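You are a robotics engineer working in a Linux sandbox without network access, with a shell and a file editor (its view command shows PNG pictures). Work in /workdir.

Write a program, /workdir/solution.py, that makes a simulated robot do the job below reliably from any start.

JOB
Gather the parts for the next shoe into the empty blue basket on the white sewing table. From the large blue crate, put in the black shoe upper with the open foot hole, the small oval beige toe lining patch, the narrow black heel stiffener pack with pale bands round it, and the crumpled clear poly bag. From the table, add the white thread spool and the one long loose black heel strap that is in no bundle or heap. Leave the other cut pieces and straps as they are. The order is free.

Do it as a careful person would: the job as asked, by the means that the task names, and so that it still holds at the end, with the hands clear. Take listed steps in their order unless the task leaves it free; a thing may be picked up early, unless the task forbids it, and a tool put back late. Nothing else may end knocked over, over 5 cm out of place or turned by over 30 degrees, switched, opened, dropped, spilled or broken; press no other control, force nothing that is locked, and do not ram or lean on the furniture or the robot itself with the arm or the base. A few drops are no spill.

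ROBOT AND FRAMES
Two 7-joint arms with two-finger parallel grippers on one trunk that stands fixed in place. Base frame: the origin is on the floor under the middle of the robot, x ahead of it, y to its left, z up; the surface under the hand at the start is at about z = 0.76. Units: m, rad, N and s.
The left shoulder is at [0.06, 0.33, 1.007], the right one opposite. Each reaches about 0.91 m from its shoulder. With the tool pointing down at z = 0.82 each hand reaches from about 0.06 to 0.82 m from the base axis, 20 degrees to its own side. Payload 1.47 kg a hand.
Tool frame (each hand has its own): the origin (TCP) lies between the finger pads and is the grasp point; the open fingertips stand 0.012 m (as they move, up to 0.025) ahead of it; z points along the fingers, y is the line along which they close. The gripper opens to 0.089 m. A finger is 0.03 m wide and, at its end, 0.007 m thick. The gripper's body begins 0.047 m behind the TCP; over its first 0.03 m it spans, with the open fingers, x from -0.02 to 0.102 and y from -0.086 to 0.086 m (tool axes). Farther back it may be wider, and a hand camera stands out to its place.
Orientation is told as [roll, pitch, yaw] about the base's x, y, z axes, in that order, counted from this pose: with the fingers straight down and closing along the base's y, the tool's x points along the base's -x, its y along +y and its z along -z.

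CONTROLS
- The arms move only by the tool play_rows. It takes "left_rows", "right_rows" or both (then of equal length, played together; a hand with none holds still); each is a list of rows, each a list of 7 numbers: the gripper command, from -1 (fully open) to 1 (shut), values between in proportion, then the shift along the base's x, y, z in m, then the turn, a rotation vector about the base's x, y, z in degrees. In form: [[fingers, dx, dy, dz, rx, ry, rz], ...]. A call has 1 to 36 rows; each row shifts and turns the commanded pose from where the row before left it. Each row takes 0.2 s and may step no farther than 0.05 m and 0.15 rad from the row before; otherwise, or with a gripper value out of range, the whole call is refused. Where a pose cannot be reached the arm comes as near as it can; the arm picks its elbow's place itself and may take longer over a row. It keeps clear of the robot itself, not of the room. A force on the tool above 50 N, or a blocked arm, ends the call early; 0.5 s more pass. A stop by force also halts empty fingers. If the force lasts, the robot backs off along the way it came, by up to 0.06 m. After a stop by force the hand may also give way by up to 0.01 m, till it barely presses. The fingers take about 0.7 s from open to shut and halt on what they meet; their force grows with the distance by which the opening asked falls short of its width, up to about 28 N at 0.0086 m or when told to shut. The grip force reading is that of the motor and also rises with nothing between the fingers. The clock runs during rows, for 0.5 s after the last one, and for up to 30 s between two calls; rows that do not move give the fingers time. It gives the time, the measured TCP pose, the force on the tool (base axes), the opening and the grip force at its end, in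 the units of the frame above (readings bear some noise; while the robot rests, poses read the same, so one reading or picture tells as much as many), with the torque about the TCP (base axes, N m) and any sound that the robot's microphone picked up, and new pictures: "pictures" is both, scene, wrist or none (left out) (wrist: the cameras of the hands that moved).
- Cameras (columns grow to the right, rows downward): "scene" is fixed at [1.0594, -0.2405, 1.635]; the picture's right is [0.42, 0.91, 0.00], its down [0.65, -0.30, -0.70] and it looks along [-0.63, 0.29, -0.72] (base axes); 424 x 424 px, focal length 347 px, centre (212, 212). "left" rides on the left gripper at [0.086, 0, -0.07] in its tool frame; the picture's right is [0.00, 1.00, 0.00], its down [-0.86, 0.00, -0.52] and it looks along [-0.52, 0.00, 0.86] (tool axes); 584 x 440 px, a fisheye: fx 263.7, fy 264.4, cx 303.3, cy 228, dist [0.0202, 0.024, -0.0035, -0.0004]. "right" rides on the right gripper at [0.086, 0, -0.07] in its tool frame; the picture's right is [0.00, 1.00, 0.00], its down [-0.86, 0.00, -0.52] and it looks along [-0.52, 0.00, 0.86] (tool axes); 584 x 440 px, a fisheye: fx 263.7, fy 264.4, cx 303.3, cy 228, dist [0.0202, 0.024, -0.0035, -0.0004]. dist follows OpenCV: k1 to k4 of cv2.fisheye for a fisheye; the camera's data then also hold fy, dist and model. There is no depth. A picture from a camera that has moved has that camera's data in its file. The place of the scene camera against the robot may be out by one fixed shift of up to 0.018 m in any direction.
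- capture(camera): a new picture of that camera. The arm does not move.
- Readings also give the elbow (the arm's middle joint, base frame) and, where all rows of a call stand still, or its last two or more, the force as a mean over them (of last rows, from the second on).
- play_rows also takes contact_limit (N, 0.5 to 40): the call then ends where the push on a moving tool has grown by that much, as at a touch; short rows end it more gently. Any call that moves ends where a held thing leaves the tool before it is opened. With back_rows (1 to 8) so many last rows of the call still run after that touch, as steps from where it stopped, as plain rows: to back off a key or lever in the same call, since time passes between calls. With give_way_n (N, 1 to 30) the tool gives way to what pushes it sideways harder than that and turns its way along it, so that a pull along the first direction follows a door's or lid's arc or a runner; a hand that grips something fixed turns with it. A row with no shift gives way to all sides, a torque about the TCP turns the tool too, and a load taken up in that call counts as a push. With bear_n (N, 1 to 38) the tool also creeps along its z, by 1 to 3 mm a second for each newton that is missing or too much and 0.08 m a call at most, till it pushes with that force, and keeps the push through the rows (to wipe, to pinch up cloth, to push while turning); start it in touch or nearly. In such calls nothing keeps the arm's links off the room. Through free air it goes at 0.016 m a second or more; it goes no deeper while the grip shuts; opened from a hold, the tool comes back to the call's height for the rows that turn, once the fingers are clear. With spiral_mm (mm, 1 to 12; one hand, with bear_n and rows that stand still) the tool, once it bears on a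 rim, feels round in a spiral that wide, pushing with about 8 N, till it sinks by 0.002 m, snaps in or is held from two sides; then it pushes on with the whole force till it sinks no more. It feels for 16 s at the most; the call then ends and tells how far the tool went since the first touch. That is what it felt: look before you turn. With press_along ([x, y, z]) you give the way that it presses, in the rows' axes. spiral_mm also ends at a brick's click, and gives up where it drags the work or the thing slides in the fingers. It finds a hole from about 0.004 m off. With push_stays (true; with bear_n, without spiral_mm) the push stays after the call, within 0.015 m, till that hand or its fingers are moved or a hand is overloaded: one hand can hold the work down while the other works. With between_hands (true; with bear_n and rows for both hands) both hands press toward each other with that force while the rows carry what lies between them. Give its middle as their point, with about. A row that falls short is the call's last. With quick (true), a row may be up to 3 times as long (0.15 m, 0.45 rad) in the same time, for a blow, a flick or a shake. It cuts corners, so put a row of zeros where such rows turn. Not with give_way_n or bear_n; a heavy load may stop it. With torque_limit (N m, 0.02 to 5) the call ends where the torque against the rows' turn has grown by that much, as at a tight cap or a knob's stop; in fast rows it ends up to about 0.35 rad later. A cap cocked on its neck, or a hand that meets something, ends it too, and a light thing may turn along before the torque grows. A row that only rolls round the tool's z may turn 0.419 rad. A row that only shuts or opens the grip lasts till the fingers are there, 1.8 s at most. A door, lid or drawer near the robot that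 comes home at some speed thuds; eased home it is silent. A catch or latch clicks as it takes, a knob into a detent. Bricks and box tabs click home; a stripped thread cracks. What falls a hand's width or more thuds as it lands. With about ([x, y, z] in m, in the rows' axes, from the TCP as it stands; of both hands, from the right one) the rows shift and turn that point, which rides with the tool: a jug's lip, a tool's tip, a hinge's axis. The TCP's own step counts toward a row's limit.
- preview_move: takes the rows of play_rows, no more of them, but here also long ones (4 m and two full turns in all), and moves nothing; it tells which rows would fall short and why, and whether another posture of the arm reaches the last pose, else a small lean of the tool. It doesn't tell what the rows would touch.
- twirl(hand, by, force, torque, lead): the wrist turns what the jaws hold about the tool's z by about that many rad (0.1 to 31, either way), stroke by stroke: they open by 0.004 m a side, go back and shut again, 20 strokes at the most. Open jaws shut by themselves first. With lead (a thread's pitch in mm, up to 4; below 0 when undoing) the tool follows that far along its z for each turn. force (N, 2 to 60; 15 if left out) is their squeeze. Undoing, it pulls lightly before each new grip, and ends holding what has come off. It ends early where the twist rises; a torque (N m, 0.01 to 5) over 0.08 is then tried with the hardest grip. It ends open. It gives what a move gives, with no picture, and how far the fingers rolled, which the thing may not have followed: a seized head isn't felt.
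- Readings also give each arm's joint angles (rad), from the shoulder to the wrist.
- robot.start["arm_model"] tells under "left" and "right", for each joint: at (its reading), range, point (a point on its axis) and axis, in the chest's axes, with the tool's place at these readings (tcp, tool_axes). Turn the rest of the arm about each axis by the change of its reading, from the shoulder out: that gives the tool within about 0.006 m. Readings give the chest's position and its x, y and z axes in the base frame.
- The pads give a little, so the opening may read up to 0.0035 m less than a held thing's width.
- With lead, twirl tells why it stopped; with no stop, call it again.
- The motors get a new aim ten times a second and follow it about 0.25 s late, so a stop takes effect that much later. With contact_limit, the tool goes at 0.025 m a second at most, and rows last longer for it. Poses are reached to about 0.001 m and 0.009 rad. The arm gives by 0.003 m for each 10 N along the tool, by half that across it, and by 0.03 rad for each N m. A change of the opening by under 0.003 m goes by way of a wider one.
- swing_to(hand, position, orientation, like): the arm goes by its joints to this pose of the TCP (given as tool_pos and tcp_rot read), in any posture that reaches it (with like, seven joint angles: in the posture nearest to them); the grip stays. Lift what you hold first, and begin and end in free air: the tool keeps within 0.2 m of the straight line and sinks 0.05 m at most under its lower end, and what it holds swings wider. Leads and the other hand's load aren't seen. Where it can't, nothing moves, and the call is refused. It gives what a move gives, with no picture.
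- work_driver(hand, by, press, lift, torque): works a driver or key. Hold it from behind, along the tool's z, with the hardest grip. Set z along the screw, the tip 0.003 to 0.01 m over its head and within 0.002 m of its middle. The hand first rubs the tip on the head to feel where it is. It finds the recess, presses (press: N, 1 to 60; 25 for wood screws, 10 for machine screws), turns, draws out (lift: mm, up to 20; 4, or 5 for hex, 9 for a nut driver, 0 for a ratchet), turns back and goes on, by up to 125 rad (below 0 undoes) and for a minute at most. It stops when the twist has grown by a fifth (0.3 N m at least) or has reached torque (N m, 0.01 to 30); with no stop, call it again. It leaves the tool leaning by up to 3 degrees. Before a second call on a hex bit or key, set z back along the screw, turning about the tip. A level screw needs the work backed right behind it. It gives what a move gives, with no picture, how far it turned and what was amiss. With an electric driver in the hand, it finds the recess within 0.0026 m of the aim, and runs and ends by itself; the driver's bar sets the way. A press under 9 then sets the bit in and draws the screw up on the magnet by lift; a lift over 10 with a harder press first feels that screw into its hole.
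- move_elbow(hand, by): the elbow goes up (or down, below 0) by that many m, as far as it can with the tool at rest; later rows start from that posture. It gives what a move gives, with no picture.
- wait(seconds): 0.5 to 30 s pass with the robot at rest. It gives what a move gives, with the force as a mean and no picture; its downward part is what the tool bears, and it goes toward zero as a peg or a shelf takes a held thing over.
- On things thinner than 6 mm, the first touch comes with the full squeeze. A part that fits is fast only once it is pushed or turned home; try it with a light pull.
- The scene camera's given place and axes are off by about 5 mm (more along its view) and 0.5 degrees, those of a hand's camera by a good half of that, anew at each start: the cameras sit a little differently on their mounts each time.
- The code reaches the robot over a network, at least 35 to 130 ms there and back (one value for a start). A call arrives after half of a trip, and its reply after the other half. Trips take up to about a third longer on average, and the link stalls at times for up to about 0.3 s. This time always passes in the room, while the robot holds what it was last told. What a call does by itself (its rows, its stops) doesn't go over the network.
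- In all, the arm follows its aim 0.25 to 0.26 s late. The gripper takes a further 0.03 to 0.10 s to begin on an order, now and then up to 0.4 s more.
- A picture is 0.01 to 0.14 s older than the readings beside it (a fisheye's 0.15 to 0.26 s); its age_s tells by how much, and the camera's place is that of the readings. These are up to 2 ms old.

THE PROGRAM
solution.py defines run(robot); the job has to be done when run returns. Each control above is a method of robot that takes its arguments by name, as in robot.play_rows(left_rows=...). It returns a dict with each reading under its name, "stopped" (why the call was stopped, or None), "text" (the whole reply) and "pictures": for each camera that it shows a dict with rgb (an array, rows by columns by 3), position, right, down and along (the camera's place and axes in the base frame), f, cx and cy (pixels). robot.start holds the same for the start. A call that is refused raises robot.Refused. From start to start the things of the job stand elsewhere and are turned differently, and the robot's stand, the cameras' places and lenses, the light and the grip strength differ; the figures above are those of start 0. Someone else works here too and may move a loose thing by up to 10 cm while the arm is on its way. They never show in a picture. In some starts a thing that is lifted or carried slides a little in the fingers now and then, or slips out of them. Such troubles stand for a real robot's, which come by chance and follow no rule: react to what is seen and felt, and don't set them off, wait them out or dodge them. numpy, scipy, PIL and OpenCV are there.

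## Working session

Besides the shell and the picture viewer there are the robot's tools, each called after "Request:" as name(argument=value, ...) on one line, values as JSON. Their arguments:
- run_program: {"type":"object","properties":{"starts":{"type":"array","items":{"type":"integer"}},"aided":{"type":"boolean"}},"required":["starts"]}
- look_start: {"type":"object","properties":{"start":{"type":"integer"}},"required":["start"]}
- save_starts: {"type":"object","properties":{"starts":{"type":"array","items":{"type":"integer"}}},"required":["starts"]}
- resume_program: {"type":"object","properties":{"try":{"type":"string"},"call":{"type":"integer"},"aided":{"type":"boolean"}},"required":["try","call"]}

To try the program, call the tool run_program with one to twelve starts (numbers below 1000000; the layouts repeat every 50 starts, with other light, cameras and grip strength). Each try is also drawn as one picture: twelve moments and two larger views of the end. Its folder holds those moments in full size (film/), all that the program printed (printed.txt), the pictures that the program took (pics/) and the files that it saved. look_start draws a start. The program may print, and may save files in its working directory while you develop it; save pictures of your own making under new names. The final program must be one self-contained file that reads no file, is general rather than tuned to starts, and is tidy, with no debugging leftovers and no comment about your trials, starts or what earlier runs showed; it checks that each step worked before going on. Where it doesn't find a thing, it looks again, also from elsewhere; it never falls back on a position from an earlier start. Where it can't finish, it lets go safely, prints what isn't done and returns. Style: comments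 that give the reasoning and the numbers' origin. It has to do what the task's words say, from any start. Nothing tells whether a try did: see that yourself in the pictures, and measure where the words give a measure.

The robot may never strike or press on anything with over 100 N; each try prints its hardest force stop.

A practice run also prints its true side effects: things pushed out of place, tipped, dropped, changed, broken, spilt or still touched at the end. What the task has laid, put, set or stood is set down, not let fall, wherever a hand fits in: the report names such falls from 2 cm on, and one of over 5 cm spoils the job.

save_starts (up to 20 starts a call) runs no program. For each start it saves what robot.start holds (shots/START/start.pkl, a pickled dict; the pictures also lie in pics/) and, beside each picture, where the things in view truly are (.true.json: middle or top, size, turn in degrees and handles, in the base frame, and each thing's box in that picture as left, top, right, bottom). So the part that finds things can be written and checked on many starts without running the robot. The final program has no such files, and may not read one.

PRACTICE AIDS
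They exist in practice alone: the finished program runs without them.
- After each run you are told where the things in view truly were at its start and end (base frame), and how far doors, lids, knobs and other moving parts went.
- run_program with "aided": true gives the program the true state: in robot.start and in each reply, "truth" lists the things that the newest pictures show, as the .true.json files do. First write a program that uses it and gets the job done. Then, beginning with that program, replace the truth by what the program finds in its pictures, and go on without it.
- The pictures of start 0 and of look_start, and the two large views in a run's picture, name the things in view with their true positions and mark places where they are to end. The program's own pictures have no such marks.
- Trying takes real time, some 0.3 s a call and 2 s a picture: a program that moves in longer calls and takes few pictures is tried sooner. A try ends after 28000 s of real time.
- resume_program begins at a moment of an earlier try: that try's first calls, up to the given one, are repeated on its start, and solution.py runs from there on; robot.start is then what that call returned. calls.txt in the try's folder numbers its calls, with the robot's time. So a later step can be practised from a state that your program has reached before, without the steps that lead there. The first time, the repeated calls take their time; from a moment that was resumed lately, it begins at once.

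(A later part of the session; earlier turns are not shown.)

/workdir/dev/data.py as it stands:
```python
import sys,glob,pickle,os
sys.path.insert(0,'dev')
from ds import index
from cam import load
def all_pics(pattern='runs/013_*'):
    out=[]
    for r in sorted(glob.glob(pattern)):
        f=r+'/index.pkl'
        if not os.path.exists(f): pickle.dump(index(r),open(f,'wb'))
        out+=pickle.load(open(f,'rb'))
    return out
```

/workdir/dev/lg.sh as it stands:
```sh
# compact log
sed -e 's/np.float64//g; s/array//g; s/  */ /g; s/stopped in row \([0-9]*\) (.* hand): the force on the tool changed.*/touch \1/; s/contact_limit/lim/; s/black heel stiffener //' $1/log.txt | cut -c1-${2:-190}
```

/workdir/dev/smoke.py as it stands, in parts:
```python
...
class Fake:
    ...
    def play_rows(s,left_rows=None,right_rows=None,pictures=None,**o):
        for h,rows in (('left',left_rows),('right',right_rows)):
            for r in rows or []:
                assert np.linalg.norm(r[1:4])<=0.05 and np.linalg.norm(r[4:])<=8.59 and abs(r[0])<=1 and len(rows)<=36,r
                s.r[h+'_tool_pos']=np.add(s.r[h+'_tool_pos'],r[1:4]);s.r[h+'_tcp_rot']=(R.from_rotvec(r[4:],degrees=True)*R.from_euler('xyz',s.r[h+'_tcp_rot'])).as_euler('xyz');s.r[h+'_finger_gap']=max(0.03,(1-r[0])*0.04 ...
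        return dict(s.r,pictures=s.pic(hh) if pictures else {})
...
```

```bash
cd /workdir && sh dev/lg.sh runs/028_start32 200 | awk '/== approach close pack/{c++} c>=1' | awk '/== approach close empty/{exit} {print}' | sed 's/ q \[[^]]*\]//' | cut -c1-170; echo; sh dev/lg.sh runs/028_start26 200 | awk '/== approach close empty/{c++} c>=1' | head -36| cut -c1-170
```

```text
== approach close pack
== search search pack
91 186.0 swin l 0 [0.407 0.3769 1.0804] [ 0. 0. -172.] F [-0.1, 0.2, -0.1] gap 0.0888 0.1 
92 188.3 swin l 0 [0.6487 0.409 1.0001] [ 0. 10. 180.] F [-1.1, -0.3, 0.5] gap 0.0888 0.0 
93 189.8 play l 1 [0.6491 0.4077 0.9959] [ 0. 10. 180.] F [-0.8, -0.1, -0.7] gap 0.0888 0.1 
94 190.7 play l 1 {'pictures': 'wrist'} [0.6491 0.4078 0.9958] [ 0. 10. 180.] F [0.1, -1.2, -0.4] gap 0.0888 0.1 
 FIND pack (([0.6756, 0.2996]), 0, 0.19, 0.066, 0.659, False) {'pack': [0.945]} true None
95 193.3 swin l 0 [0.6759 0.2992 1. ] [ -0. 0. 180.] F [0.4, 0.1, -0.2] gap 0.0888 0.0 
96 195.0 play l 5 [0.6755 0.3002 0.829 ] [ -0. 0. 180.] F [-0.2, 0.1, -0.1] gap 0.0888 0.0 
97 195.8 play l 1 {'pictures': 'wrist'} [0.6763 0.2993 0.8289] [ -0. 0. 180.] F [0.5, 0.3, 0.0] gap 0.0888 0.1 
 FIND pack (([0.6727, 0.2971]), 1, 0.19, 0.066, 0.659, False) {'pack': [0.947]} true None
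98 198.1 play l 5 [0.6729 0.2976 0.7494] [ -0. 0. -179.] F [0.6, -0.5, 1.5] gap 0.0888 0.1 
99 199.4 play l 3 [0.673 0.3047 0.7325] [ 20. -0. -179.] F [-0.1, -0.1, 0.7] gap 0.0888 0.0 
100 201.4 play l 6 {'lim': 3} [0.6721 0.306 0.7073] [ 20. -0. -179.] F [1.0, 0.5, -1.4] gap 0.0888 0.0 touch 6
101 208.3 play l 32 {'bear_n': 5} [0.6735 0.3138 0.6989] [ 20. 0. -179.] F [0.5, -4.2, 5.8] gap 0.0888 0.2 
102 209.8 play l 4 [0.6719 0.3171 0.7159] [ -0. -0. -179.] F [0.2, 0.3, -0.7] gap 0.0888 0.1 
103 210.9 play l 2 {'lim': 4} [0.6713 0.3162 0.7057] [ -0. -0. -179.] F [0.6, 0.3, 0.2] gap 0.0888 0.1 
104 212.4 play l 1 [0.6724 0.3159 0.7076] [ -0. -0. -179.] F [-0.2, -1.5, 3.1] gap 0.0649 27.4 
105 214.7 play l 5 [0.6721 0.3171 0.7665] [ -0. 0. -179.] F [0.2, -0.6, 0.2] gap 0.0 22.5 stopped in row 5 (left hand): the held thing left the tool; the commanded pose 
== recover recover pack
106 216.7 play l 4 [0.6721 0.3171 0.7663] [ -0. 0. -179.] F [-0.5, -0.2, 0.3] gap 0.0888 0.1 
107 219.2 play l 10 [0.6718 0.3174 0.9986] [ -0. 0. -179.] F [-0.6, 0.3, -0.5] gap 0.0888 0.0 
== look_in_basket check
108 221.2 swin l 0 [0.4096 0.3229 1.0801] [ 0. 0. 179.] F [0.0, -0.5, 1.0] gap 0.0888 0.1 
109 223.8 swin l 0 [ 0.3459 -0.1115 1.0329] [ -0. 21. 123.] F [0.1, -0.2, 0.2] gap 0.0888 0.1 
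110 225.3 play l 1 {'pictures': 'wrist'} [ 0.3459 -0.1115 1.033 ] [ -0. 21. 123.] F [-0.2, 0.0, -0.5] gap 0.0888 0.1 
 BASKET [ 0.3692 -0.1488] 53.6 {'basket': 0.68} true None {'black': 0.0127, 'beige': 0.0023, 'pale': 0.0025}
== approach close pack
== search search pack
111 227.9 swin l 0 [0.4071 0.3765 1.0801] [ 0. -0. -172.] F [0.2, 0.6, -0.5] gap 0.0888 0.1 
112 230.2 swin l 0 [0.6491 0.4083 1.0008] [ 0. 11. 180.] F [0.5, 0.2, -0.2] gap 0.0888 0.1 
113 231.1 play l 1 [0.6494 0.4083 0.9961] [ 0. 11. 180.] F [0.7, -1.3, -0.4] gap 0.0888 0.1 
114 232.6 play l 1 {'pictures': 'wrist'} [0.6493 0.4084 0.9953] [ 0. 11. 180.] F [-0.5, 0.1, -0.5] gap 0.0888 0.1 
 FIND pack (([0.6773, 0.3199]), 1, 0.19, 0.066, 0.659, False) {'pack': [0.975]} true None
115 235.9 swin l 0 [0.6763 0.321 0.9995] [ 0. -0. -179.] F [0.6, 0.3, 0.5] gap 0.0888 0.1 
116 238.2 play l 5 [0.6784 0.3197 0.8283] [ 0. -0. -179.] F [-0.3, 0.5, 0.3] gap 0.0888 0.0 
117 238.9 play l 1 {'pictures': 'wrist'} [0.6783 0.3198 0.8282] [ 0. -0. -179.] F [0.7, 0.2, -0.3] gap 0.0888 0.0 
 FIND pack (([0.6654, 0.3173]), 182, 0.19, 0.066, 0.659, False) {'pack': [0.947]} true None
118 241.5 play l 5 [0.6655 0.3167 0.7479] [ 0. -0. -178.] F [-0.7, 0.1, 0.7] gap 0.0888 0.1 
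119 243.7 play l 8 {'lim': 4} [0.6656 0.3169 0.7093] [ 0. -0. -178.] F [0.0, 0.3, 0.3] gap 0.0888 0.1 
120 246.1 play l 1 [0.6655 0.3174 0.7097] [ 0. -0. -178.] F [-2.2, 1.4, 5.4] gap 0.0648 27.2 
121 248.6 play l 5 [0.6648 0.3165 0.7673] [ 0. 0. -178.] F [-0.2, -0.2, 0.2] gap 0.0001 22.9 stopped in row 5 (left hand): the held thing left the tool; the commanded po
== recover recover pack
122 251.3 play l 4 [0.6649 0.3167 0.7685] [ 0. 0. -178.] F [0.7, 0.0, 0.5] gap 0.0886 0.1 
123 253.9 play l 10 [0.6644 0.3169 1.0007] [ 0. 0. -178.] F [0.0, -0.1, -0.9] gap 0.0886 0.0 
== look_in_basket check
124 255.8 swin l 0 [0.4093 0.3221 1.0801] [ -0. -0. 179.] F [-0.3, -0.5, -0.8] gap 0.0886 0.1 
125 258.4 swin l 0 [ 0.3455 -0.1108 1.033 ] [ 0. 21. 123.] F [0.2, 0.4, 0.4] gap 0.0886 0.0 
126 259.9 play l 1 {'pictures': 'wrist'} [ 0.3452 -0.1121 1.0331] [ 0. 21. 123.] F [0.3, -0.1, 0.3] gap 0.0886 0.0 
 BASKET [ 0.3687 -0.149 ] 53.6 {'basket': 0.68} true None {'black': 0.0128, 'beige': 0.0023, 'pale': 0.0024}
== approach close pack
== search search pack
127 262.4 swin l 0 [0.4069 0.3761 1.0804] [ 0. 0. -172.] F [0.3, -0.4, -0.6] gap 0.0886 0.1 
128 264.1 swin l 0 [0.6499 0.4087 0.9994] [ 0. 10. -180.] F [-0.6, -1.2, -0.3] gap 0.0886 0.1 
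129 264.8 play l 1 [0.6501 0.4087 0.9959] [ 0. 10. -180.] F [0.4, -0.9, -0.4] gap 0.0886 0.1 
130 265.6 play l 1 {'pictures': 'wrist'} [0.6499 0.4088 0.9952] [ 0. 10. -180.] F [0.1, 0.9, 0.2] gap 0.0886 0.1 
 FIND pack (([0.6737, 0.3174]), 4, 0.19, 0.066, 0.659, False) {'pack': [0.935]} true None
131 268.1 swin l 0 [0.674 0.3181 1.0007] [ 0. 0. -176.] F [0.3, -0.2, 1.0] gap 0.0886 0.2 
132 269.6 play l 5 [0.6727 0.3171 0.8295] [ 0. -0. -176.] F [-0.3, 0.9, 0.3] gap 0.0886 0.0 
133 270.4 play l 1 {'pictures': 'wrist'} [0.6722 0.3172 0.8291] [ 0. -0. -176.] F [-0.3, 0.3, 0.0] gap 0.0886 0.1 
 FIND pack (([0.6725, 0.3166]), 4, 0.19, 0.066, 0.659, False) {'pack': [1.0]} true None
134 272.9 play l 5 [0.6724 0.317 0.7491] [ 0. -0. -176.] F [0.3, -0.6, -0.5] gap 0.0886 0.1 
135 275.0 play l 8 {'lim': 4} [0.6724 0.3169 0.7091] [ 0. -0. -176.] F [-0.1, -0.6, -0.5] gap 0.0886 0.1 
136 276.5 play l 1 [0.6719 0.3169 0.7094] [ 0. 0. -177.] F [0.0, -1.1, 1.0] gap 0.0653 27.1 
137 278.2 play l 5 [0.6726 0.3164 0.7693] [ 0. -0. -177.] F [-0.5, 0.5, -3.7] gap 0.0653 28.1 
138 284.0 play l 25 [ 0.3625 -0.1017 0.9417] [ 0. -0. 54.] F [0.0, 0.1, -3.7] gap 0.0647 27.4 
== watch_basket watch
139 284.7 play r 1 {'pictures': 'wrist'} [ 0.3175 -0.4671 1.2229] [ -0. -25. 81.] F [0.0, 0.3, 0.0] gap 0.0886 0.0 
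 BASKET [ 0.3687 -0.149 ] 53.6 {'watch': 0.63} true None {'black': 0.0128, 'beige': 0.0023, 'pale': 0.0024}
140 286.8 play l 4 [ 0.3611 -0.1013 0.8502] [ 0. -0. 54.] F [-0.3, 0.7, -3.7] gap 0.0647 27.5 
141 288.9 play l 17 {'lim': 4} [ 0.3627 -0.1019 0.8207] [ 0. -0. 54.] F [0.4, 1.0, -1.1] gap 0.0647 27.9 touch 8
142 290.5 play l 4 [ 0.3627 -0.1019 0.8207] [ 0. -0. 54.] F [0.0, -0.2, -0.3] gap 0.0799 0.1 
143 292.2 play l 6 [ 0.3623 -0.1017 0.8952] [ 0. 0. 54.] F [-0.3, 0.3, 0.2] gap 0.0799 0.0 
== look_in_basket check
144 293.4 play l 3 [ 0.3618 -0.101 0.9999] [ 0. 0. 54.] F [-1.2, 0.1, -0.4] gap 0.0886 0.1 
145 295.4 swin l 0 [ 0.3446 -0.1122 1.0333] [ 0. 22. 123.] F [1.0, -0.8, 0.1] gap 0.0886 0.0 
146 296.2 play l 1 {'pictures': 'wrist'} [ 0.3447 -0.1124 1.0333] [ 0. 21. 123.] F [-0.8, 0.1, -0.8] gap 0.0886 0.0 
 BASKET [ 0.369 -0.1485] 53.7 {'basket': 0.68} true None {'black': 0.0277, 'beige': 0.0021, 'pale': 0.0027}

== approach close empty poly bag
== search search empty poly bag
117 248.6 swin l 0 [0.4101 0.3441 1.0799] [ 0. -0. -178.] F [0.1, 0.0, -0.2] gap 0.089 0.1 q [-0. -0.4 -0. 2.1 -0. 1.4 0. ] 
118 250.9 swin l 0 [0.6491 0.3554 1.001 ] [ 0. 10. 180.] F [-0.3, -0.5, -0.1] gap 0.089 0.0 q [-0. 0.2 -0. 1.7 0. 1. -0.1] 
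119 251.7 play l 1 [0.65 0.3544 0.9972] [ 0. 10. 180.] F [1.0, -0.6, 1.1] gap 0.089 0.1 q [-0. 0.3 -0. 1.7 0. 1. -0.1] 
120 253.3 play l 1 {'pictures': 'wrist'} [0.6499 0.3546 0.9971] [ 0. 10. 180.] F [0.2, -0.4, 0.1] gap 0.089 0.1 q [-0. 0.3 -0. 1.7 0. 1. -0.1] 
 FIND empty poly bag (([0.7604, 0.3395]), 160, (0.14), (0.103), 0.659, False) {'bag': [[0.008, 0.14, 0.103, 0.756]]} true None
121 256.5 swin l 0 [0.7081 0.3264 1.0005] [ 0. 0. -120.] F [0.5, 0.4, -0.5] gap 0.089 0.1 q [ 0. 0.7 -0.1 1. 0. 1.5 1. ] 
122 258.1 play l 5 [0.7115 0.3283 0.8239] [ 0. -0. -120.] F [0.1, -0.1, 0.3] gap 0.089 0.0 q [ 0. 0.8 -0.1 1.3 0.1 1. 1. ] 
123 258.9 play l 1 {'pictures': 'wrist'} [0.7116 0.3283 0.824 ] [ 0. 0. -120.] F [-0.6, 0.6, 0.3] gap 0.089 0.1 q [ 0. 0.8 -0.1 1.3 0.1 1. 1. ] 
 FIND empty poly bag (([0.77 , 0.3471]), -169, (0.149), (0.105), 0.659, False) {'bag': [[0.01, 0.149, 0.105, 0.816]]} true None
124 262.1 play l 8 [0.73 0.344 0.7481] [ 0. 24. -120.] F [-0.5, 0.2, -0.4] gap 0.0697 0.1 q [ 0.3 0.9 -0.3 1.5 -0.3 0.6 1.4] 
125 265.7 play l 16 {'lim': 3} [0.7289 0.3444 0.6831] [ 0. 24. -120.] F [-0.6, -0.3, 1.1] gap 0.0703 0.5 q [ 0.3 1. -0.3 1.5 -0.3 0.5 1.4] touch 15
126 272.3 play l 6 {'bear_n': 2} [0.7282 0.3426 0.6887] [ 0. 24. -120.] F [0.5, 0.5, 3.1] gap 0.0031 4.2 q [ 0.3 1. -0.3 1.5 -0.3 0.5 1.4] 
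127 275.3 play l 11 [0.6496 0.3222 0.7482] [ -0. 24. -120.] F [0.2, 0.2, -0.8] gap 0.0026 2.9 q [ 0.4 0.7 -0.4 1.9 -0.3 0.5 1.5] 
128 281.3 play l 26 [ 0.3119 -0.1997 1.0519] [ 0. 24. 160.] F [-0.3, 0.8, 0.8] gap 0.0023 3.5 q [ 1. 0.2 0.2 1.7 -0.4 1. 1.1] 
== watch_basket watch
129 282.1 play r 1 {'pictures': 'wrist'} [ 0.3135 -0.4769 1.2228] [ 0. -25. 83.] F [-0.4, 0.2, 0.0] gap 0.0888 0.1 q [-2. -0.5 0.7 1.6 0.6 2.3 0.6] 
 BASKET [ 0.3539 -0.1602] 176.3 {'watch': 0.51} true None {'black': 0.0273, 'beige': 0.0032, 'pale': 0.0023}
130 284.0 play l 9 [ 0.3103 -0.1976 1.007 ] [ 0. 24. 160.] F [0.2, 0.0, -0.1] gap 0.0023 2.8 q [ 1. 0.2 0.2 1.8 -0.5 0.9 1.1] 
== recover recover empty poly bag
131 288.6 play l 20 [0.7277 0.343 1.0531] [ 0. 24. -120.] F [0.4, -0.7, 0.3] gap 0.0023 2.2 q [ 0.3 0.6 -0.4 1.2 -0.2 1.3 1.1] 
132 296.5 play l 36 {'lim': 4} [0.7296 0.344 0.8736] [ 0. 24. -120.] F [0.1, 0.2, -0.7] gap 0.0023 2.2 q [ 0.4 0.7 -0.4 1.5 -0.2 0.8 1.3] 
133 304.3 play l 36 {'lim': 4} [0.73 0.3448 0.6972] [ 0. 24. -120.] F [0.1, 0.3, 0.1] gap 0.0023 2.7 q [ 0.3 1. -0.4 1.5 -0.2 0.5 1.4] 
134 305.7 play l 7 {'lim': 4} [0.7291 0.3444 0.6891] [ 0. 24. -120.] F [0.2, -0.5, 1.3] gap 0.0023 2.9 q [ 0.3 1. -0.4 1.5 -0.2 0.5 1.4] touch 4
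135 307.9 play l 4 [0.7291 0.3444 0.6893] [ 0. 24. -120.] F [-0.2, 0.1, -0.3] gap 0.0698 0.0 q [ 0.3 1. -0.4 1.5 -0.2 0.5 1.4] 
136 311.1 play l 13 [0.7279 0.3452 1.0011] [ 0. 24. -120.] F [-0.5, 0.0, 0.5] gap 0.0698 0.1 q [ 0.4 0.6 -0.4 1.3 -0.2 1.1 1.2] 
== look_in_basket check
137 313.3 swin l 0 [0.4102 0.3376 1.0796] [ -0. 0. -179.] F [0.2, 0.7, -0.3] gap 0.0698 0.0 q [-0. -0.4 0. 2.1 0. 1.4 -0. ] 
138 315.2 swin l 0 [ 0.3308 -0.1234 1.0331] [ -0. 22. 121.] F [-0.1, -1.0, -0.6] gap 0.0698 0.2 q [ 1. -0.1 0. 2.1 -0. 0.8 0. ] 
139 316.2 play l 1 {'pictures': 'wrist'} [ 0.3312 -0.1226 1.0332] [ 0. 21. 121.] F [-0.1, 0.3, -0.1] gap 0.0889 0.0 q [ 1. -0.1 0. 2.1 0. 0.8 -0. ] 
 BASKET [ 0.3538 -0.1604] 176.3 {'basket': 0.7} true None {'black': 0.0272, 'beige': 0.0031, 'pale': 0.0023}
== approach close empty poly bag
== search search empty poly bag
140 319.5 swin l 0 [0.41 0.3441 1.08 ] [ 0. 0. -178.] F [0.2, -0.4, 0.5] gap 0.0889 0.1 q [-0. -0.4 -0. 2.1 -0. 1.4 0. ] 
141 321.9 swin l 0 [0.6497 0.3547 1.0002] [ 0. 10. -180.] F [0.2, 0.3, -0.1] gap 0.0889 0.1 q [-0. 0.2 -0. 1.7 0. 1. -0. ] 
```

View /workdir/runs/028_start32/film.png

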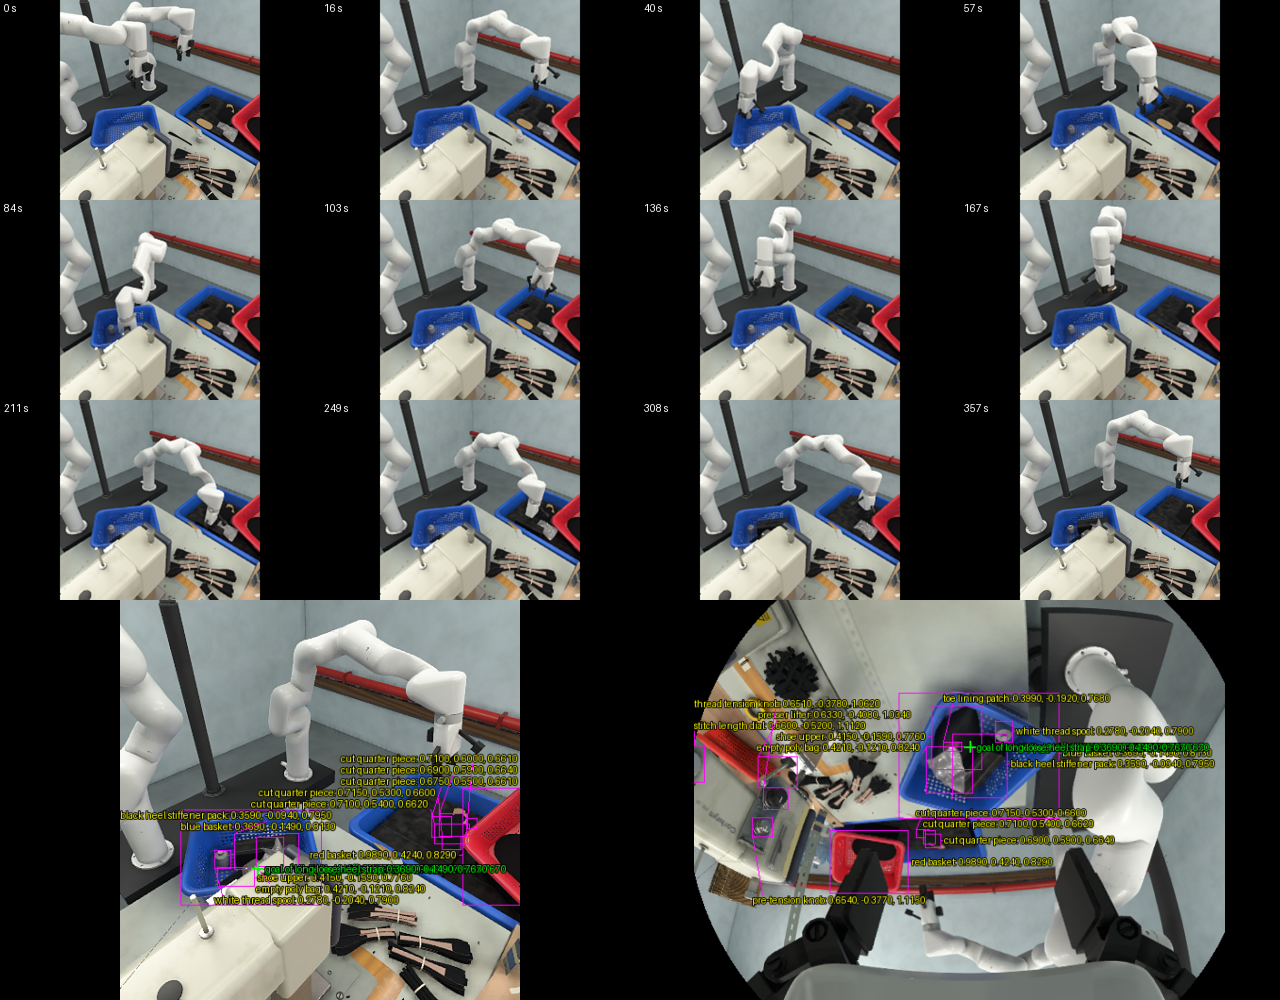

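```bash
cd /workdir && grep -n -i "stop" runs/028_start32/log.txt | cut -c1-60,150-330 | grep -v "force on the tool changed" ; grep -n "force on the tool" runs/028_start32/log.txt | sed 's/  */ /g' | cut -c1-260; ls runs/028_start32; sed -n 18,26p runs/028_start32/calls.txt | cut -c1-300
```

```text
146:105 214.7 play l 5  [0.6721 0.3171 0.7665] [  -0.    0. row 5 (left hand): the held thing left the tool; the commanded pose is now the 
169:121 248.6 play l 5  [0.6648 0.3165 0.7673] [   0.    0.  in row 5 (left hand): the held thing left the tool; the commanded pose is now the 
226:161 335.9 play l 18 {'contact_limit': 4} [ 0.3805 -0.126 0.9 -1.4] stopped in row 2 (left hand): the force on the tool passed its limit at 50 N (the readings
32:22 43.9 play l 14 {'contact_limit': 2} [ 0.2778 -0.2031 0.8351] [ 0. -16. -160.] F [0.4, -0.4, 0.8] gap 0.0171 27.8 q [0.7 0.6 0.5 1.7 0. 0.9 1.4] stopped in row 2 (left hand): the force on the tool changed by as much as was asked; the c
52:35 67.8 play l 7 {'contact_limit': 3} [0.6158 0.0472 0.7836] [ 0. 0. 96.] F [-0.5, 0.2, 1.2] gap 0.0601 0.5 q [ 0.4 0.7 0. 1.5 -0. 0.9 -1. ] stopped in row 5 (left hand): the force on the tool changed by as much as was asked; the c
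60:41 83.8 play l 13 {'contact_limit': 4} [ 0.4074 -0.1651 0.7936] [ 0. 0. -36.] F [0.0, -0.5, 3.4] gap 0.003 27.6 q [ 0.6 0.7 0.4 1.6 -0.4 0.9 -2.6] stopped in row 9 (left hand): the force on the tool changed by as much as was asked; the c
81:56 109.6 play l 7 {'contact_limit': 3} [0.6775 0.2942 0.7384] [ 1. 0. 90.] F [-0.4, 0.4, 0.0] gap 0.0698 0.1 q [ 0. 0.8 0. 1.5 -0. 0.8 -1.5] stopped in row 6 (left hand): the force on the tool changed by as much as was asked; the c
89:62 126.0 play l 13 {'contact_limit': 4} [ 0.3804 -0.1984 0.7904] [ 1. 0. -36.] F [-0.4, 0.7, 0.7] gap 0.0131 25.0 q [ 0.6 0.8 0.5 1.5 -0.5 1. -2.5] stopped in row 9 (left hand): the force on the tool changed by as much as was asked; the c
110:77 155.2 play l 13 {'contact_limit': 3} [0.5663 0.4919 0.681 ] [ 0. 0. -118.] F [-0.5, 0.0, 0.5] gap 0.0547 0.4 q [-0.4 0.7 0.1 2. -0.1 0.5 0.8] stopped in row 12 (left hand): the force on the tool changed by as much as was asked; the 
119:84 174.9 play l 12 {'contact_limit': 4} [ 0.3926 -0.1384 0.792 ] [ 0. -0. 40.] F [0.8, -0.9, 1.6] gap 0.0014 27.1 q [ 0.4 0.7 0.6 1.8 -0.5 0.9 -1.2] stopped in row 8 (left hand): the force on the tool changed by as much as was asked; the c
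141:100 201.4 play l 6 {'contact_limit': 3} [0.6721 0.306 0.7073] [ 20. -0. -179.] F [1.0, 0.5, -1.4] gap 0.0888 0.0 q [-0.2 0.9 0.2 1.6 0.2 0.8 -0.3] stopped in row 6 (left hand): the force on the tool changed by as much as was asked; the c
198:141 288.9 play l 17 {'contact_limit': 4} [ 0.3627 -0.1019 0.8207] [ 0. -0. 54.] F [0.4, 1.0, -1.1] gap 0.0647 27.9 q [ 0.5 0.4 0.5 2. -0.3 0.8 -1. ] stopped in row 8 (left hand): the force on the tool changed by as much as was asked; the c
218:155 316.0 play l 16 {'contact_limit': 3} [0.728 0.3768 0.6811] [ 0. -16. 60.] F [-0.2, -0.2, 1.4] gap 0.0697 0.1 q [ 0. 1. -0.1 1.4 -0.3 0.6 -1.9] stopped in row 15 (left hand): the force on the tool changed by as much as was asked; the 
226:161 335.9 play l 18 {'contact_limit': 4} [ 0.3805 -0.1262 0.8534] [ 0. -16. 20.] F [-1.7, 0.8, 0.4] gap 0.002 7.3 q [ 0.7 0.4 0.4 1.9 -0.6 0.9 -1.4] stopped in row 2 (left hand): the force on the tool passed its limit at 50 N (the readings
calls.txt
film
film.png
log.txt
pics
printed.txt
solution.py
truth.jsonl
18 35.8 s play_rows
19 39.8 s play_rows
20 40.6 s play_rows
21 43.0 s play_rows
22 43.9 s play_rows
23 45.9 s play_rows
24 47.9 s play_rows
25 50.3 s swing_to
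26 51.6 s play_rows
```

```bash
cd /workdir && sh dev/lg.sh runs/028_start32 260 | awk '/== approach close empty/{c++} c>=1' | sed 's/ q \[[^]]*\]//' | cut -c1-200 | sed -n 5,32p; ls runs/028_start32/pics | tr '\n' ' '
```

```text
149 301.1 play l 1 [0.6497 0.4087 0.9957] [ 0. 10. -180.] F [0.3, -0.3, 0.0] gap 0.0886 0.1 
150 301.8 play l 1 {'pictures': 'wrist'} [0.6497 0.4088 0.9959] [ 0. 10. -180.] F [-0.5, -0.2, 0.3] gap 0.0886 0.0 
 FIND empty poly bag (([0.7538, 0.397 ]), 162, (0.126), (0.099), 0.659, False) {'bag': [[0.008, 0.126, 0.099, 0.765]]} true None
151 305.8 swin l 0 [0.7162 0.378 1.0002] [-0. 0. 60.] F [-0.9, -0.6, -0.5] gap 0.0886 0.0 
152 308.1 play l 5 [0.7156 0.3789 0.8221] [-0. 0. 60.] F [0.4, 0.6, -0.8] gap 0.0886 0.1 
153 309.6 play l 1 {'pictures': 'wrist'} [0.7157 0.3791 0.8213] [-0. 0. 60.] F [0.0, 0.8, -0.6] gap 0.0886 0.0 
 FIND empty poly bag (([0.7705, 0.3941]), 174, (0.15), (0.116), 0.659, False) {'bag': [[0.014, 0.15, 0.116, 0.991]]} true None
154 312.4 play l 7 [0.7281 0.3772 0.7458] [ 0. -16. 60.] F [0.4, 0.6, -0.1] gap 0.0697 0.1 
155 316.0 play l 16 {'lim': 3} [0.728 0.3768 0.6811] [ 0. -16. 60.] F [-0.2, -0.2, 1.4] gap 0.0697 0.1 touch 15
156 322.5 play l 6 {'bear_n': 2} [0.7269 0.3757 0.6867] [ 0. -16. 60.] F [-0.4, 1.0, 2.9] gap 0.002 8.1 
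157 325.5 play l 11 [0.6459 0.3757 0.7461] [ 0. -16. 60.] F [-0.5, 0.9, 0.2] gap 0.002 7.4 
158 330.8 play l 23 [ 0.4243 -0.1397 1.0612] [ 0. -16. 20.] F [-0.2, -0.3, 0.1] gap 0.002 7.8 
== watch_basket watch
159 331.6 play r 1 {'pictures': 'wrist'} [ 0.3175 -0.467 1.2229] [ -0. -25. 81.] F [-0.8, 0.3, -0.6] gap 0.0886 0.1 
 BASKET [ 0.369 -0.1485] 53.7 {'watch': 0.68} true None {'black': 0.0277, 'beige': 0.0021, 'pale': 0.0027}
160 334.9 play l 10 [ 0.3801 -0.1267 0.8534] [ -0. -16. 20.] F [-0.1, 0.6, 4.5] gap 0.002 7.8 
161 335.9 play l 18 {'lim': 4} [ 0.3805 -0.1262 0.8534] [ 0. -16. 20.] F [-1.7, 0.8, 0.4] gap 0.002 7.3 stopped in row 2 (left hand): the force on the tool passed its limit at 50 N (the readings
162 336.7 play l 1 [ 0.381 -0.1264 0.8562] [ -0. -16. 20.] F [0.5, -0.3, -0.5] gap 0.002 7.3 
163 338.6 play l 4 [ 0.381 -0.1265 0.8563] [ -0. -16. 20.] F [-0.7, 0.9, 0.9] gap 0.0601 0.1 
164 340.4 play l 6 [ 0.3813 -0.1266 0.9315] [ -0. -16. 20.] F [0.1, -0.8, 0.1] gap 0.0601 0.1 
== look_in_basket check
165 341.5 play l 2 [ 0.3809 -0.1272 1.0005] [ -0. -16. 20.] F [-0.4, 0.3, -0.1] gap 0.0886 0.0 
166 344.0 swin l 0 [ 0.3452 -0.1107 1.033 ] [ 0. 21. 123.] F [-0.2, -0.5, -0.2] gap 0.0886 0.1 
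167 344.7 play l 1 {'pictures': 'wrist'} [ 0.345 -0.111 1.033] [ 0. 21. 123.] F [-0.6, -0.4, -0.2] gap 0.0886 0.0 
 BASKET [ 0.3685 -0.1497] 53.6 {'basket': 0.69} true None {'black': 0.0228, 'beige': 0.0001, 'pale': 0.0122}
== left_outside sweep
168 346.7 swin l 0 [0.3787 0.1843 1.0801] [ 0. 0. 155.] F [-0.2, 0.1, 0.4] gap 0.0886 0.2 
169 348.4 swin l 0 [0.6299 0.0688 0.9986] [ -0. 10. -180.] F [0.2, 0.3, -0.5] gap 0.0886 0.1 
000_left.json 000_left.png 000_right.json 000_right.png 000_scene.json 000_scene.png 006_left.json 006_left.png 011_left.json 011_left.png 014_left.json 014_left.png 018_left.json 018_left.png 027_right.json 027_right.png 034_left.json 034_left.png 040_left.json 040_left.png 044_left.json 044_left.png 052_right.json 052_right.png 062_left.json 062_left.png 067_left.json 067_left.png 071_left.json 071_left.png 079_right.json 079_right.png 089_left.json 089_left.png 094_left.json 094_left.png 097_left.json 097_left.png 106_right.json 106_right.png 115_left.json 115_left.png 120_left.json 120_left.png 123_left.json 123_left.png 139_left.json 139_left.png 143_left.json 143_left.png 147_left.json 147_left.png 157_left.json 157_left.png 162_left.json 162_left.png 165_left.json 165_left.png 172_right.json 172_right.png 180_left.json 180_left.png 184_left.json 184_left.png 188_left.json 188_left.png 195_right.json 195_right.png 204_left.json 204_left.png 208_left.json 208_left.png 212_left.json 212_left.png 
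```

```bash
cd /workdir && cat > solution.py <<'EOF'
import numpy as np
from PIL import Image
def run(robot):
    def show(o):
        print(np.round(o['left_tool_pos'],4),o['left_force'],o['left_torque'],o['left_finger_gap'],o['stopped'])
    show(robot.start)
    f=1.0
    o=robot.play_rows(left_rows=[[f,0,0,0,0,0,0]]*3,pictures='both');show(o)
    o=robot.capture(camera='right')
    o=robot.play_rows(left_rows=[[f,0,0,-0.005,0,0,0]]*18,contact_limit=4);show(o);print(o['text'][:700])
    for k in range(8):
        o=robot.play_rows(left_rows=[[f,0,0,-0.001,0,0,0]]+[[f,0,0,0,0,0,0]]*2);show(o)
        if o['stopped'] or o['left_force'][2]>20: break
EOF
```

```text
(no output)
```

Request:
resume_program(try="028_start32", call=160)

```text
start 32: the program ran to its end; ended at 341 s after 11 calls; force stops 1, the hardest at 50 N; side effects: board pack is still touched; poly bag is still touched; picture: runs/029_start32/film.png
truly, at the start (base frame, m): shoe upper middle [0.536, 0.503, 0.674]; blue basket middle [0.369, -0.148, 0.813], turned 53.0 degrees; toe lining patch middle [0.648, 0.294, 0.719]; black heel stiffener pack middle [0.679, 0.297, 0.689], turned -90.0 degrees; empty poly bag middle [0.78, 0.38, 0.676]; white thread spool middle [0.711, 0.111, 0.786], turned 136.0 degrees; long loose heel strap middle [0.616, 0.046, 0.761]; eye guard middle [0.673, -0.313, 0.988], turned to 0.0 degrees (shut 0.0, open 80.0); thread tension knob middle [0.651, -0.378, 1.062], turned to 0.0 degrees (shut -60.0, open 60.0); pre-tension knob middle [0.654, -0.377, 1.115], turned to 0.0 degrees (shut -60.0, open 60.0); needle bar middle [0.722, -0.312, 1.016], slid to 0.0 (shut 0.0, open 0.032)
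truly, at the end (base frame, m): shoe upper middle [0.419, -0.161, 0.785]; blue basket middle [0.369, -0.148, 0.813], turned 53.0 degrees; toe lining patch middle [0.404, -0.196, 0.769]; black heel stiffener pack middle [0.359, -0.11, 0.794], turned 143.0 degrees; empty poly bag middle [0.414, -0.136, 0.836]; white thread spool middle [0.279, -0.202, 0.79], turned 101.0 degrees; long loose heel strap middle [0.44, -0.134, 0.768]; banded heel strap middle [0.72, -0.093, 0.773]; pink-lined heel strap middle [0.733, -0.096, 0.776]; pink-lined heel strap middle [0.734, -0.102, 0.773]; pink-lined heel strap middle [0.732, -0.019, 0.778]; pink-lined heel strap middle [0.745, -0.108, 0.776]; stitch length dial middle [0.66, -0.52, 1.112], turned to 0.0 degrees (shut -60.0, open 60.0); pre-tension knob middle [0.654, -0.377, 1.115], turned to 0.0 degrees (shut -60.0, open 60.0); pink-lined heel strap middle [0.735, -0.016, 0.773]; pink-lined heel strap middle [0.746, -0.117, 0.762]
truly, parts that move: eye guard turns from 0 (shut) to 80 (open) degrees: 0 at the start, 0 to 0 on the way, 0 at the end; thread tension knob turns from -60 (shut) to 60 (open) degrees: 0 at the start, 0 to 0 on the way, 0 at the end; pre-tension knob turns from -60 (shut) to 60 (open) degrees: 0 at the start, 0 to 0 on the way, 0 at the end; needle bar slides from 0 (shut) to 32 (open) mm: 0 at the start, 0 to 0 on the way, 0 at the end; stitch length dial turns from -60 (shut) to 60 (open) degrees: 0 at the start, 0 to 0 on the way, 0 at the end; presser lifter turns from 0 (shut) to 60 (open) degrees: -0 at the start, -0 to -0 on the way, -0 at the end; green sew key slides from 0 (shut) to 2 (open) mm: -0 at the start, -0 to -0 on the way, -0 at the end; counter reset key slides from 0 (shut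) to 2 (open) mm: -0 at the start, -0 to -0 on the way, -0 at the end
[ 0.3794 -0.126   0.8532] [-0.8, 0.5, 4.5] [-0.01, 0.05, -0.07] 0.0021 None
[ 0.3792 -0.126   0.8532] [-0.4, 1.7, 5.2] [0.02, 0.05, -0.03] 0.0021 None
[ 0.3798 -0.1269  0.8534] [0.6, 0.1, 1.0] [0.03, -0.01, 0.02] 0.0021 stopped in row 2 (left hand): the force on the tool passed its limit at 50 N (the readings are from after the stop); the commanded pose is now the measured one
time: 331.7
left_tool_pos: [0.3798, -0.1269, 0.8534]
left_tcp_rot: [-0.007, -0.283, 0.351]
left_force: [0.6, 0.1, 1.0]
left_torque: [0.03, -0.01, 0.02]
left_finger_gap: 0.0021
left_grip_force: 10.3
left_joint angles: [0.73, 0.414, 0.356, 1.887, -0.55, 0.888, -1.381]
left_elbow: [0.1693, 0.2063, 1.2546]
right_tool_pos: [0.3175, -0.467, 1.2228]
right_tcp_rot: [-0.002, -0.435, 1.41]
right_force: [0.8, 0.7, -0.8]
right_torque: [0.0, 0.0, -0.02]
right_finger_gap: 0.0886
right_grip_force: 0.0
right_joint angles: [-2.292, -0.668, 0.777, 1.56, 0.731, 2.438, 0.483]
right_elbow: [0.186, -0.2404, 1.2603]
left joints allow a turn about the tool's z of: [1.745, -5.411]
chest position: [0.0002, -0.0002, 1
[ 0.3799 -0.1271  0.8529] [-0.8, 0.0, 1.1] [-0.03, 0.0, 0.02] 0.0021 None
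[ 0.3801 -0.1279  0.8532] [0.4, 0.1, 3.1] [0.0, 0.03, 0.02] 0.0021 None
[ 0.3798 -0.1283  0.853 ] [-1.5, 0.4, 3.3] [0.0, 0.05, -0.02] 0.0021 None
[ 0.3801 -0.1282  0.8515] [0.5, 0.3, 4.3] [0.02, 0.0, -0.02] 0.0021 None
[ 0.3801 -0.1282  0.8515] [-0.6, 0.0, 4.7] [0.0, 0.0, -0.02] 0.0021 None
[ 0.3801 -0.1282  0.8514] [-0.6, 0.1, 6.8] [0.02, 0.07, 0.03] 0.0021 None
[ 0.3801 -0.1282  0.8513] [-1.3, 2.2, 8.6] [0.09, 0.09, -0.04] 0.0021 None
[ 0.3802 -0.1283  0.8512] [-1.9, 1.3, 10.8] [0.08, 0.14, -0.03] 0.0021 None
```

```bash
cd /workdir && cat > solution.py <<'EOF'
import numpy as np
def run(robot):
    f=1.0
    print(robot.start['left_tool_pos'],robot.start['left_joint angles'],robot.start['left_elbow'])
    for dx,dy in ((0,0),(0.004,-0.001),(-0.004,0.002)):
        o=robot.preview_move(left_rows=[[f,dx,dy,-0.022,0,0,0]]*9);print(o['text'][:600])
    o=robot.play_rows(left_rows=[[f,0,0,-0.022,0,0,0]]*9);print(o['text'][:900])
EOF
grep -n -A3 "^130 " runs/028_start26/log.txt | cut -c1-400 | head -3; sed -n 128,131p runs/028_start26/calls.txt
```

```text
180:130 284.0 play l 9  [ 0.3103 -0.1976  1.007 ] [  0.  24. 160.] F [0.2, 0.0, -0.1] gap 0.0023 2.8 q [ 1.   0.2  0.2  1.8 -0.5  0.9  1.1] 
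181-== recover recover empty poly bag
182-131 288.6 play l 20  [0.7277 0.343  1.0531] [   0.   24. -120.] F [0.4, -0.7, 0.3] gap 0.0023 2.2 q [ 0.3  0.6 -0.4  1.2 -0.2  1.3  1.1] 
128 281.3 s play_rows
129 282.1 s play_rows
130 284.0 s play_rows
131 288.6 s play_rows
```

Request:
resume_program(try="028_start26", call=129)

```text
start 26: the program ran to its end; ended at 275 s after 4 calls; force stops 0; side effects: poly bag is still touched; picture: runs/030_start26/film.png
truly, at the start (base frame, m): shoe upper middle [0.536, 0.453, 0.674]; blue basket middle [0.353, -0.16, 0.813], turned 177.0 degrees; toe lining patch middle [0.648, 0.244, 0.719]; black heel stiffener pack middle [0.679, 0.247, 0.689], turned -90.0 degrees; empty poly bag middle [0.78, 0.33, 0.676]; white thread spool middle [0.594, 0.039, 0.786], turned -148.0 degrees; long loose heel strap middle [0.616, -0.004, 0.761]
truly, at the end (base frame, m): shoe upper middle [0.361, -0.205, 0.777]; blue basket middle [0.353, -0.16, 0.813], turned 177.0 degrees; toe lining patch middle [0.349, -0.209, 0.771]; black heel stiffener pack middle [0.32, -0.122, 0.795], turned -93.0 degrees; empty poly bag middle [0.322, -0.22, 0.988]; white thread spool middle [0.456, -0.129, 0.79], turned 132.0 degrees; long loose heel strap middle [0.288, -0.201, 0.767]; pre-tension knob middle [0.654, -0.427, 1.115], turned to 0.0 degrees (shut -60.0, open 60.0); presser lifter middle [0.633, -0.458, 1.034], turned to -0.0 degrees (shut 0.0, open 60.0); thread tension knob middle [0.651, -0.428, 1.062], turned to 0.0 degrees (shut -60.0, open 60.0); eye guard middle [0.673, -0.363, 0.988], turned to 0.0 degrees (shut 0.0, open 80.0); needle bar middle [0.722, -0.362, 1.016], slid to 0.0 (shut 0.0, open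 0.032); presser roller middle [0.722, -0.356, 0.944], turned to 0.0 degrees (shut 0.0, open 360.0)
truly, parts that move: pre-tension knob turns from -60 (shut) to 60 (open) degrees: 0 at the start, 0 to 0 on the way, 0 at the end; presser lifter turns from 0 (shut) to 60 (open) degrees: -0 at the start, -0 to -0 on the way, -0 at the end; stitch length dial turns from -60 (shut) to 60 (open) degrees: 0 at the start, 0 to 0 on the way, 0 at the end; thread tension knob turns from -60 (shut) to 60 (open) degrees: 0 at the start, 0 to 0 on the way, 0 at the end; green sew key slides from 0 (shut) to 2 (open) mm: -0 at the start, -0 to -0 on the way, -0 at the end; counter reset key slides from 0 (shut) to 2 (open) mm: -0 at the start, -0 to -0 on the way, -0 at the end; speed dial turns from -60 (shut) to 60 (open) degrees: -60 at the start, -60 to -60 on the way, -60 at the end; eye guard turns from 0 (shut) to 80 (open) degrees: 0 at the start, 0 to 0 on the way, 0 at the end
[0.312, -0.1995, 1.0511] [1.025, 0.157, 0.227, 1.716, -0.415, 1.04, 1.075] [0.1001, 0.2417, 1.2864]
left hand would fall short: row 3 (row 3: the arm would meet the other arm; short by 0.02 m and 0.0 rad; another posture of the arm reaches the last pose)
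every row is in reach
left hand would fall short: row 2, 3, 4, 5, 6, 7, 8, 9 (row 2: the arm would meet the other arm; short by 0.01 m and 0.0 rad; another posture of the arm reaches the last pose)
time: 275.0
left_tool_pos: [0.3103, -0.1972, 1.0074]
left_tcp_rot: [0.005, 0.417, 2.803]
left_force: [-0.2, -0.3, -0.7]
left_torque: [0.03, 0.01, 0.02]
left_finger_gap: 0.0018
left_grip_force: 5.5
left_joint angles: [1.021, 0.169, 0.223, 1.822, -0.45, 0.93, 1.127]
left_elbow: [0.104, 0.2404, 1.2858]
left hand out of reach, approached as far as the arm can: row 3 (row 3: the arm would meet the other arm; short by 0.023 m and 0.0 rad)
right_tool_pos: [0.3133, -0.4771, 1.2228]
right_tcp_rot: [0.0, -0.435, 1.449]
right_force: [0.4, -0.3, 0.0]
right_torque: [0.01, 0.0, 0.02]
right_finger_gap: 0.0888
right_grip_force: 0.0
right_joint angles: [-1.983, -0.476, 0.723, 1.569, 0.6, 2.293, 0.635]
right_elbow: [0.1318, -0.251, 1.2841]
left joints allow a turn about the tool's z of: [4.189, -1.92]
chest position: [0.0001, -0.0, 1.007]
chest axes: [[1.0, 0.0, 0.0], [0.0, 1.0, 0.0], [0.0, 0.0, 1.0]]
```

```bash
cd /workdir && cat dev/kin.py | head -50; cat dev/env.py; grep -h "play r 1 {'pic" runs/028_*/log.txt | awk '{$1="";$2="";print}' | sed 's/F \[.*q/q/' | sort -u -k7,9 | cut -c1-150 | awk 'NR%3==0' | head -12; grep -h "swin l" runs/02[78]_*/log.txt | awk '$8>1.2 || $9>1.2' | sed 's/F \[.*q/q/; s/  */ /g' | head -6
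```

```text
class Kin:
    def __init__(s,start,hand):
        m=start['arm_model'][hand]; o=np.array(start['chest position'])
        s.at=np.array(m['at']);s.lo,s.hi=np.array(m['range']).T
        s.pt=np.array(m['point'])+o;s.ax=np.array(m['axis']);s.ax/=np.linalg.norm(s.ax,axis=1)[:,None]
        s.tcp=np.array(m['tcp'])+o;s.Rt=np.array(m['tool_axes']).T
        s.K=[np.cross(np.eye(3),a) for a in s.ax]
        s.sg=-1 if hand=='left' else 1
    def fk(s,q):
        R=np.eye(3);t=np.zeros(3);P=[];A=[]
        for i in range(7):
            P.append(R@s.pt[i]+t);A.append(R@s.ax[i])
            a=q[i]-s.at[i];K=s.K[i];Ri=np.eye(3)+np.sin(a)*K+(1-np.cos(a))*K@K
            t=t+R@(s.pt[i]-Ri@s.pt[i]);R=R@Ri
        return R@s.tcp+t,R@s.Rt,np.array(P),np.array(A)
    def ik(s,p,R,q0,pref=None,it=60):
        q=np.array(q0,float)
        for k in range(it):
            t,Rq,P,A=s.fk(q)
            e=np.r_[p-t,0.3*Rot.from_matrix(R@Rq.T).as_rotvec()]
            J=np.vstack([np.cross(A,t-P).T,0.3*A.T])
            Ji=J.T@np.linalg.inv(J@J.T+1e-4*np.eye(6))
            dq=Ji@e
            if pref is not None and k<it-15:
                g=np.zeros(7);g[2]=0.3*(pref-q[2]);g[4]=-0.05*q[4]
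                dq+=g-Ji@(J@g)
            q=np.clip(q+dq*min(1,0.3/(np.abs(dq).max()+1e-9)),s.lo,s.hi)
        return q,np.linalg.norm(e)
    def natural(s,p,R,swivel=0.):
        az=np.arctan2(p[1]-s.pt[0][1],p[0]-s.pt[0][0])
        best=None
        for q7 in (-2.2,0,2.2):
            q,e=s.ik(np.array(p),R,[s.sg*az,0.3,swivel,1.9,0,1.0,q7],swivel)
            m=min((q-s.lo).min(),(s.hi-q).min())
            sc=e*100-min(m,0.3)
            if best is None or sc<best[0]: best=(sc,q,e)
        return best[1],best[2]
import sys,glob,time,json,pickle
sys.path.insert(0,'dev')
from data import *
import cam
for f in ['a_head','b_arm','c_room']+sorted(x[4:-3] for x in glob.glob('src/d*.py'))+['e_parts','f_plan','g_job']:
    exec(compile(open(f'src/{f}.py').read(),f,'exec'))
CAMS={}
def pic(p,calib=True):
    key=(p.split('/pics')[0],p.split('_')[-1]);d=cam.load(p)
    if key not in CAMS:
        CAMS[key]=c=Camera()
        for q in sorted(glob.glob(key[0]+'/pics/*'+key[1]))[:3]: c.picture(cam.load(q))
    P=CAMS[key].picture(d)
    if not calib: P.position=d['position']
    return P
def wrap(a,per=180): return (a+per/2)%per-per/2
def show(v,g=0.8): return cam.gam(np.nan_to_num(np.stack([v.r,v.g,v.b],-1)).clip(0,255),g)
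DEBUG={}
def true_seen(part,TRUTH):
    t=TRUTH[part.name];c=np.array(t['centre'])
    if 'corners' in t:
        P=np.array(t['corners']);(cx,cy),(a,b),ang=cv2.minAreaRect((P[:,:2]*1000).astype(np.float32))
        if a<b: a,b,ang=b,a,ang+90
        base=min((CRATE_FLOOR_Z,0.719,TABLE_Z),key=lambda z:abs(z-P[:,2].min()))
        if part is PATCH: a,b=113,67
        if part is UPPER:
            m=[(P[0]+P[1])/2,(P[2]+P[3])/2,(P[1]+P[2])/2,(P[0]+P[3])/2]
            d=max((m[0]-m[1],m[2]-m[3]),key=np.linalg.norm)[:2];mid=P.mean(0)[:2]
            if d@(mid-c[:2])<0:d=-d
            return Seen(mid,np.arctan2(d[1],d[0]),0.21,0.095,base,t['top_z'])
        return Seen(c[:2] if part in(UPPER,STRAP) else np.array([cx,cy])/1000,ang*DEG,a/1000,b/1000,base,t['top_z'])
    s=t['size'];return Seen(c[:2],(t['yaw']+90)*DEG,s[1],s[0],*t['foot_top_z'])
class Rm:
    def __init__(s,b,c): s.basket,s.crate=b,c
def with_state(A):
    "adds accumulated truth and room"
    out=[];run=None
    for p,l,t in A:
        r=p.split('/pics')[0]
        if r!=run:
            run=r;T={}
            for q,_,u in A:
                if q.startswith(r+'/'):
                    for k,v in u.items(): T.setdefault(k,v)
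            off=np.array(T[PACK.name]['centre'][:2])-[0.679,0.247]
        T={**T,**t};b=T['blue basket']
        out.append((p,l,T,Rm(Basket(b['centre'][:2],b['yaw']*DEG),Crate(off+(0.41,0.168),0.)),set(t)))
    return out
FIND={SPOOL.name:find_spool,STRAP.name:find_strap,PATCH.name:find_patch,UPPER.name:find_upper,PACK.name:find_pack,BAG.name:find_bag}
  play r 1 {'pictures': 'wrist'} [ 0.3076 -0.5468 1.2223] [ 0. -25. 86.] q [-1.7 -0.1 0.6 1.4 0.4 2.2 0.7]
  play r 1 {'pictures': 'wrist'} [ 0.3086 -0.4329 1.222 ] [ -0. -25. 85.] q [-2. -0.7 0.7 1.6 0.7 2.4 0.5]
  play r 1 {'pictures': 'wrist'} [ 0.3118 -0.4749 1.2225] [ -0. -25. 84.] q [-2. -0.5 0.7 1.6 0.6 2.3 0.6]
  play r 1 {'pictures': 'wrist'} [ 0.3135 -0.4769 1.2228] [ 0. -25. 83.] q [-2. -0.5 0.7 1.6 0.6 2.3 0.6]
  play r 1 {'pictures': 'wrist'} [ 0.3165 -0.5879 1.2229] [ 0. -25. 81.] q [-0.7 0. -0.3 1.3 0.3 2.2 0.9]
  play r 1 {'pictures': 'wrist'} [ 0.3175 -0.467 1.2229] [ -0. -25. 81.] q [-2.3 -0.7 0.8 1.6 0.7 2.4 0.5]
  play r 1 {'pictures': 'wrist'} [ 0.3225 -0.4705 1.2234] [ -0. -25. 78.] q [-2.3 -0.7 0.8 1.6 0.8 2.5 0.5]
  play r 1 {'pictures': 'wrist'} [ 0.3302 -0.4923 1.2243] [ -0. -26. 74.] q [-2.5 -0.7 0.8 1.5 0.8 2.5 0.6]
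2 9.4 swin l 0 [0.312 0.0878 1.0795] [ 0. 0. 136.] q [ 0.7 -0.4 0. 2.1 0. 1.4 -0. ] 
5 13.8 swin l 0 [0.4076 0.3603 1.0796] [ 0. 0. -175.] q [-0.1 -0.4 -0. 2.1 0. 1.4 -0. ] 
6 16.0 swin l 0 [0.6471 0.3804 1.0009] [ 0. 10. -180.] q [ 0. 0.2 -0.1 1.7 0.1 1. -0.1] 
9 20.5 swin l 0 [0.3621 0.1531 1.0803] [ 0. 0. 150.] q [ 0.5 -0.4 0. 2.1 0. 1.4 0. ] 
32 61.0 swin l 0 [0.3619 0.1529 1.0799] [ 0. 0. 150.] q [ 0.5 -0.4 -0. 2.1 -0. 1.4 0. ] 
33 63.4 swin l 0 [0.3346 0.3455 1.2353] [ -0. -32. -71.] q [-0.6 -0.6 0. 1.9 0.6 1.9 1.5] 
```

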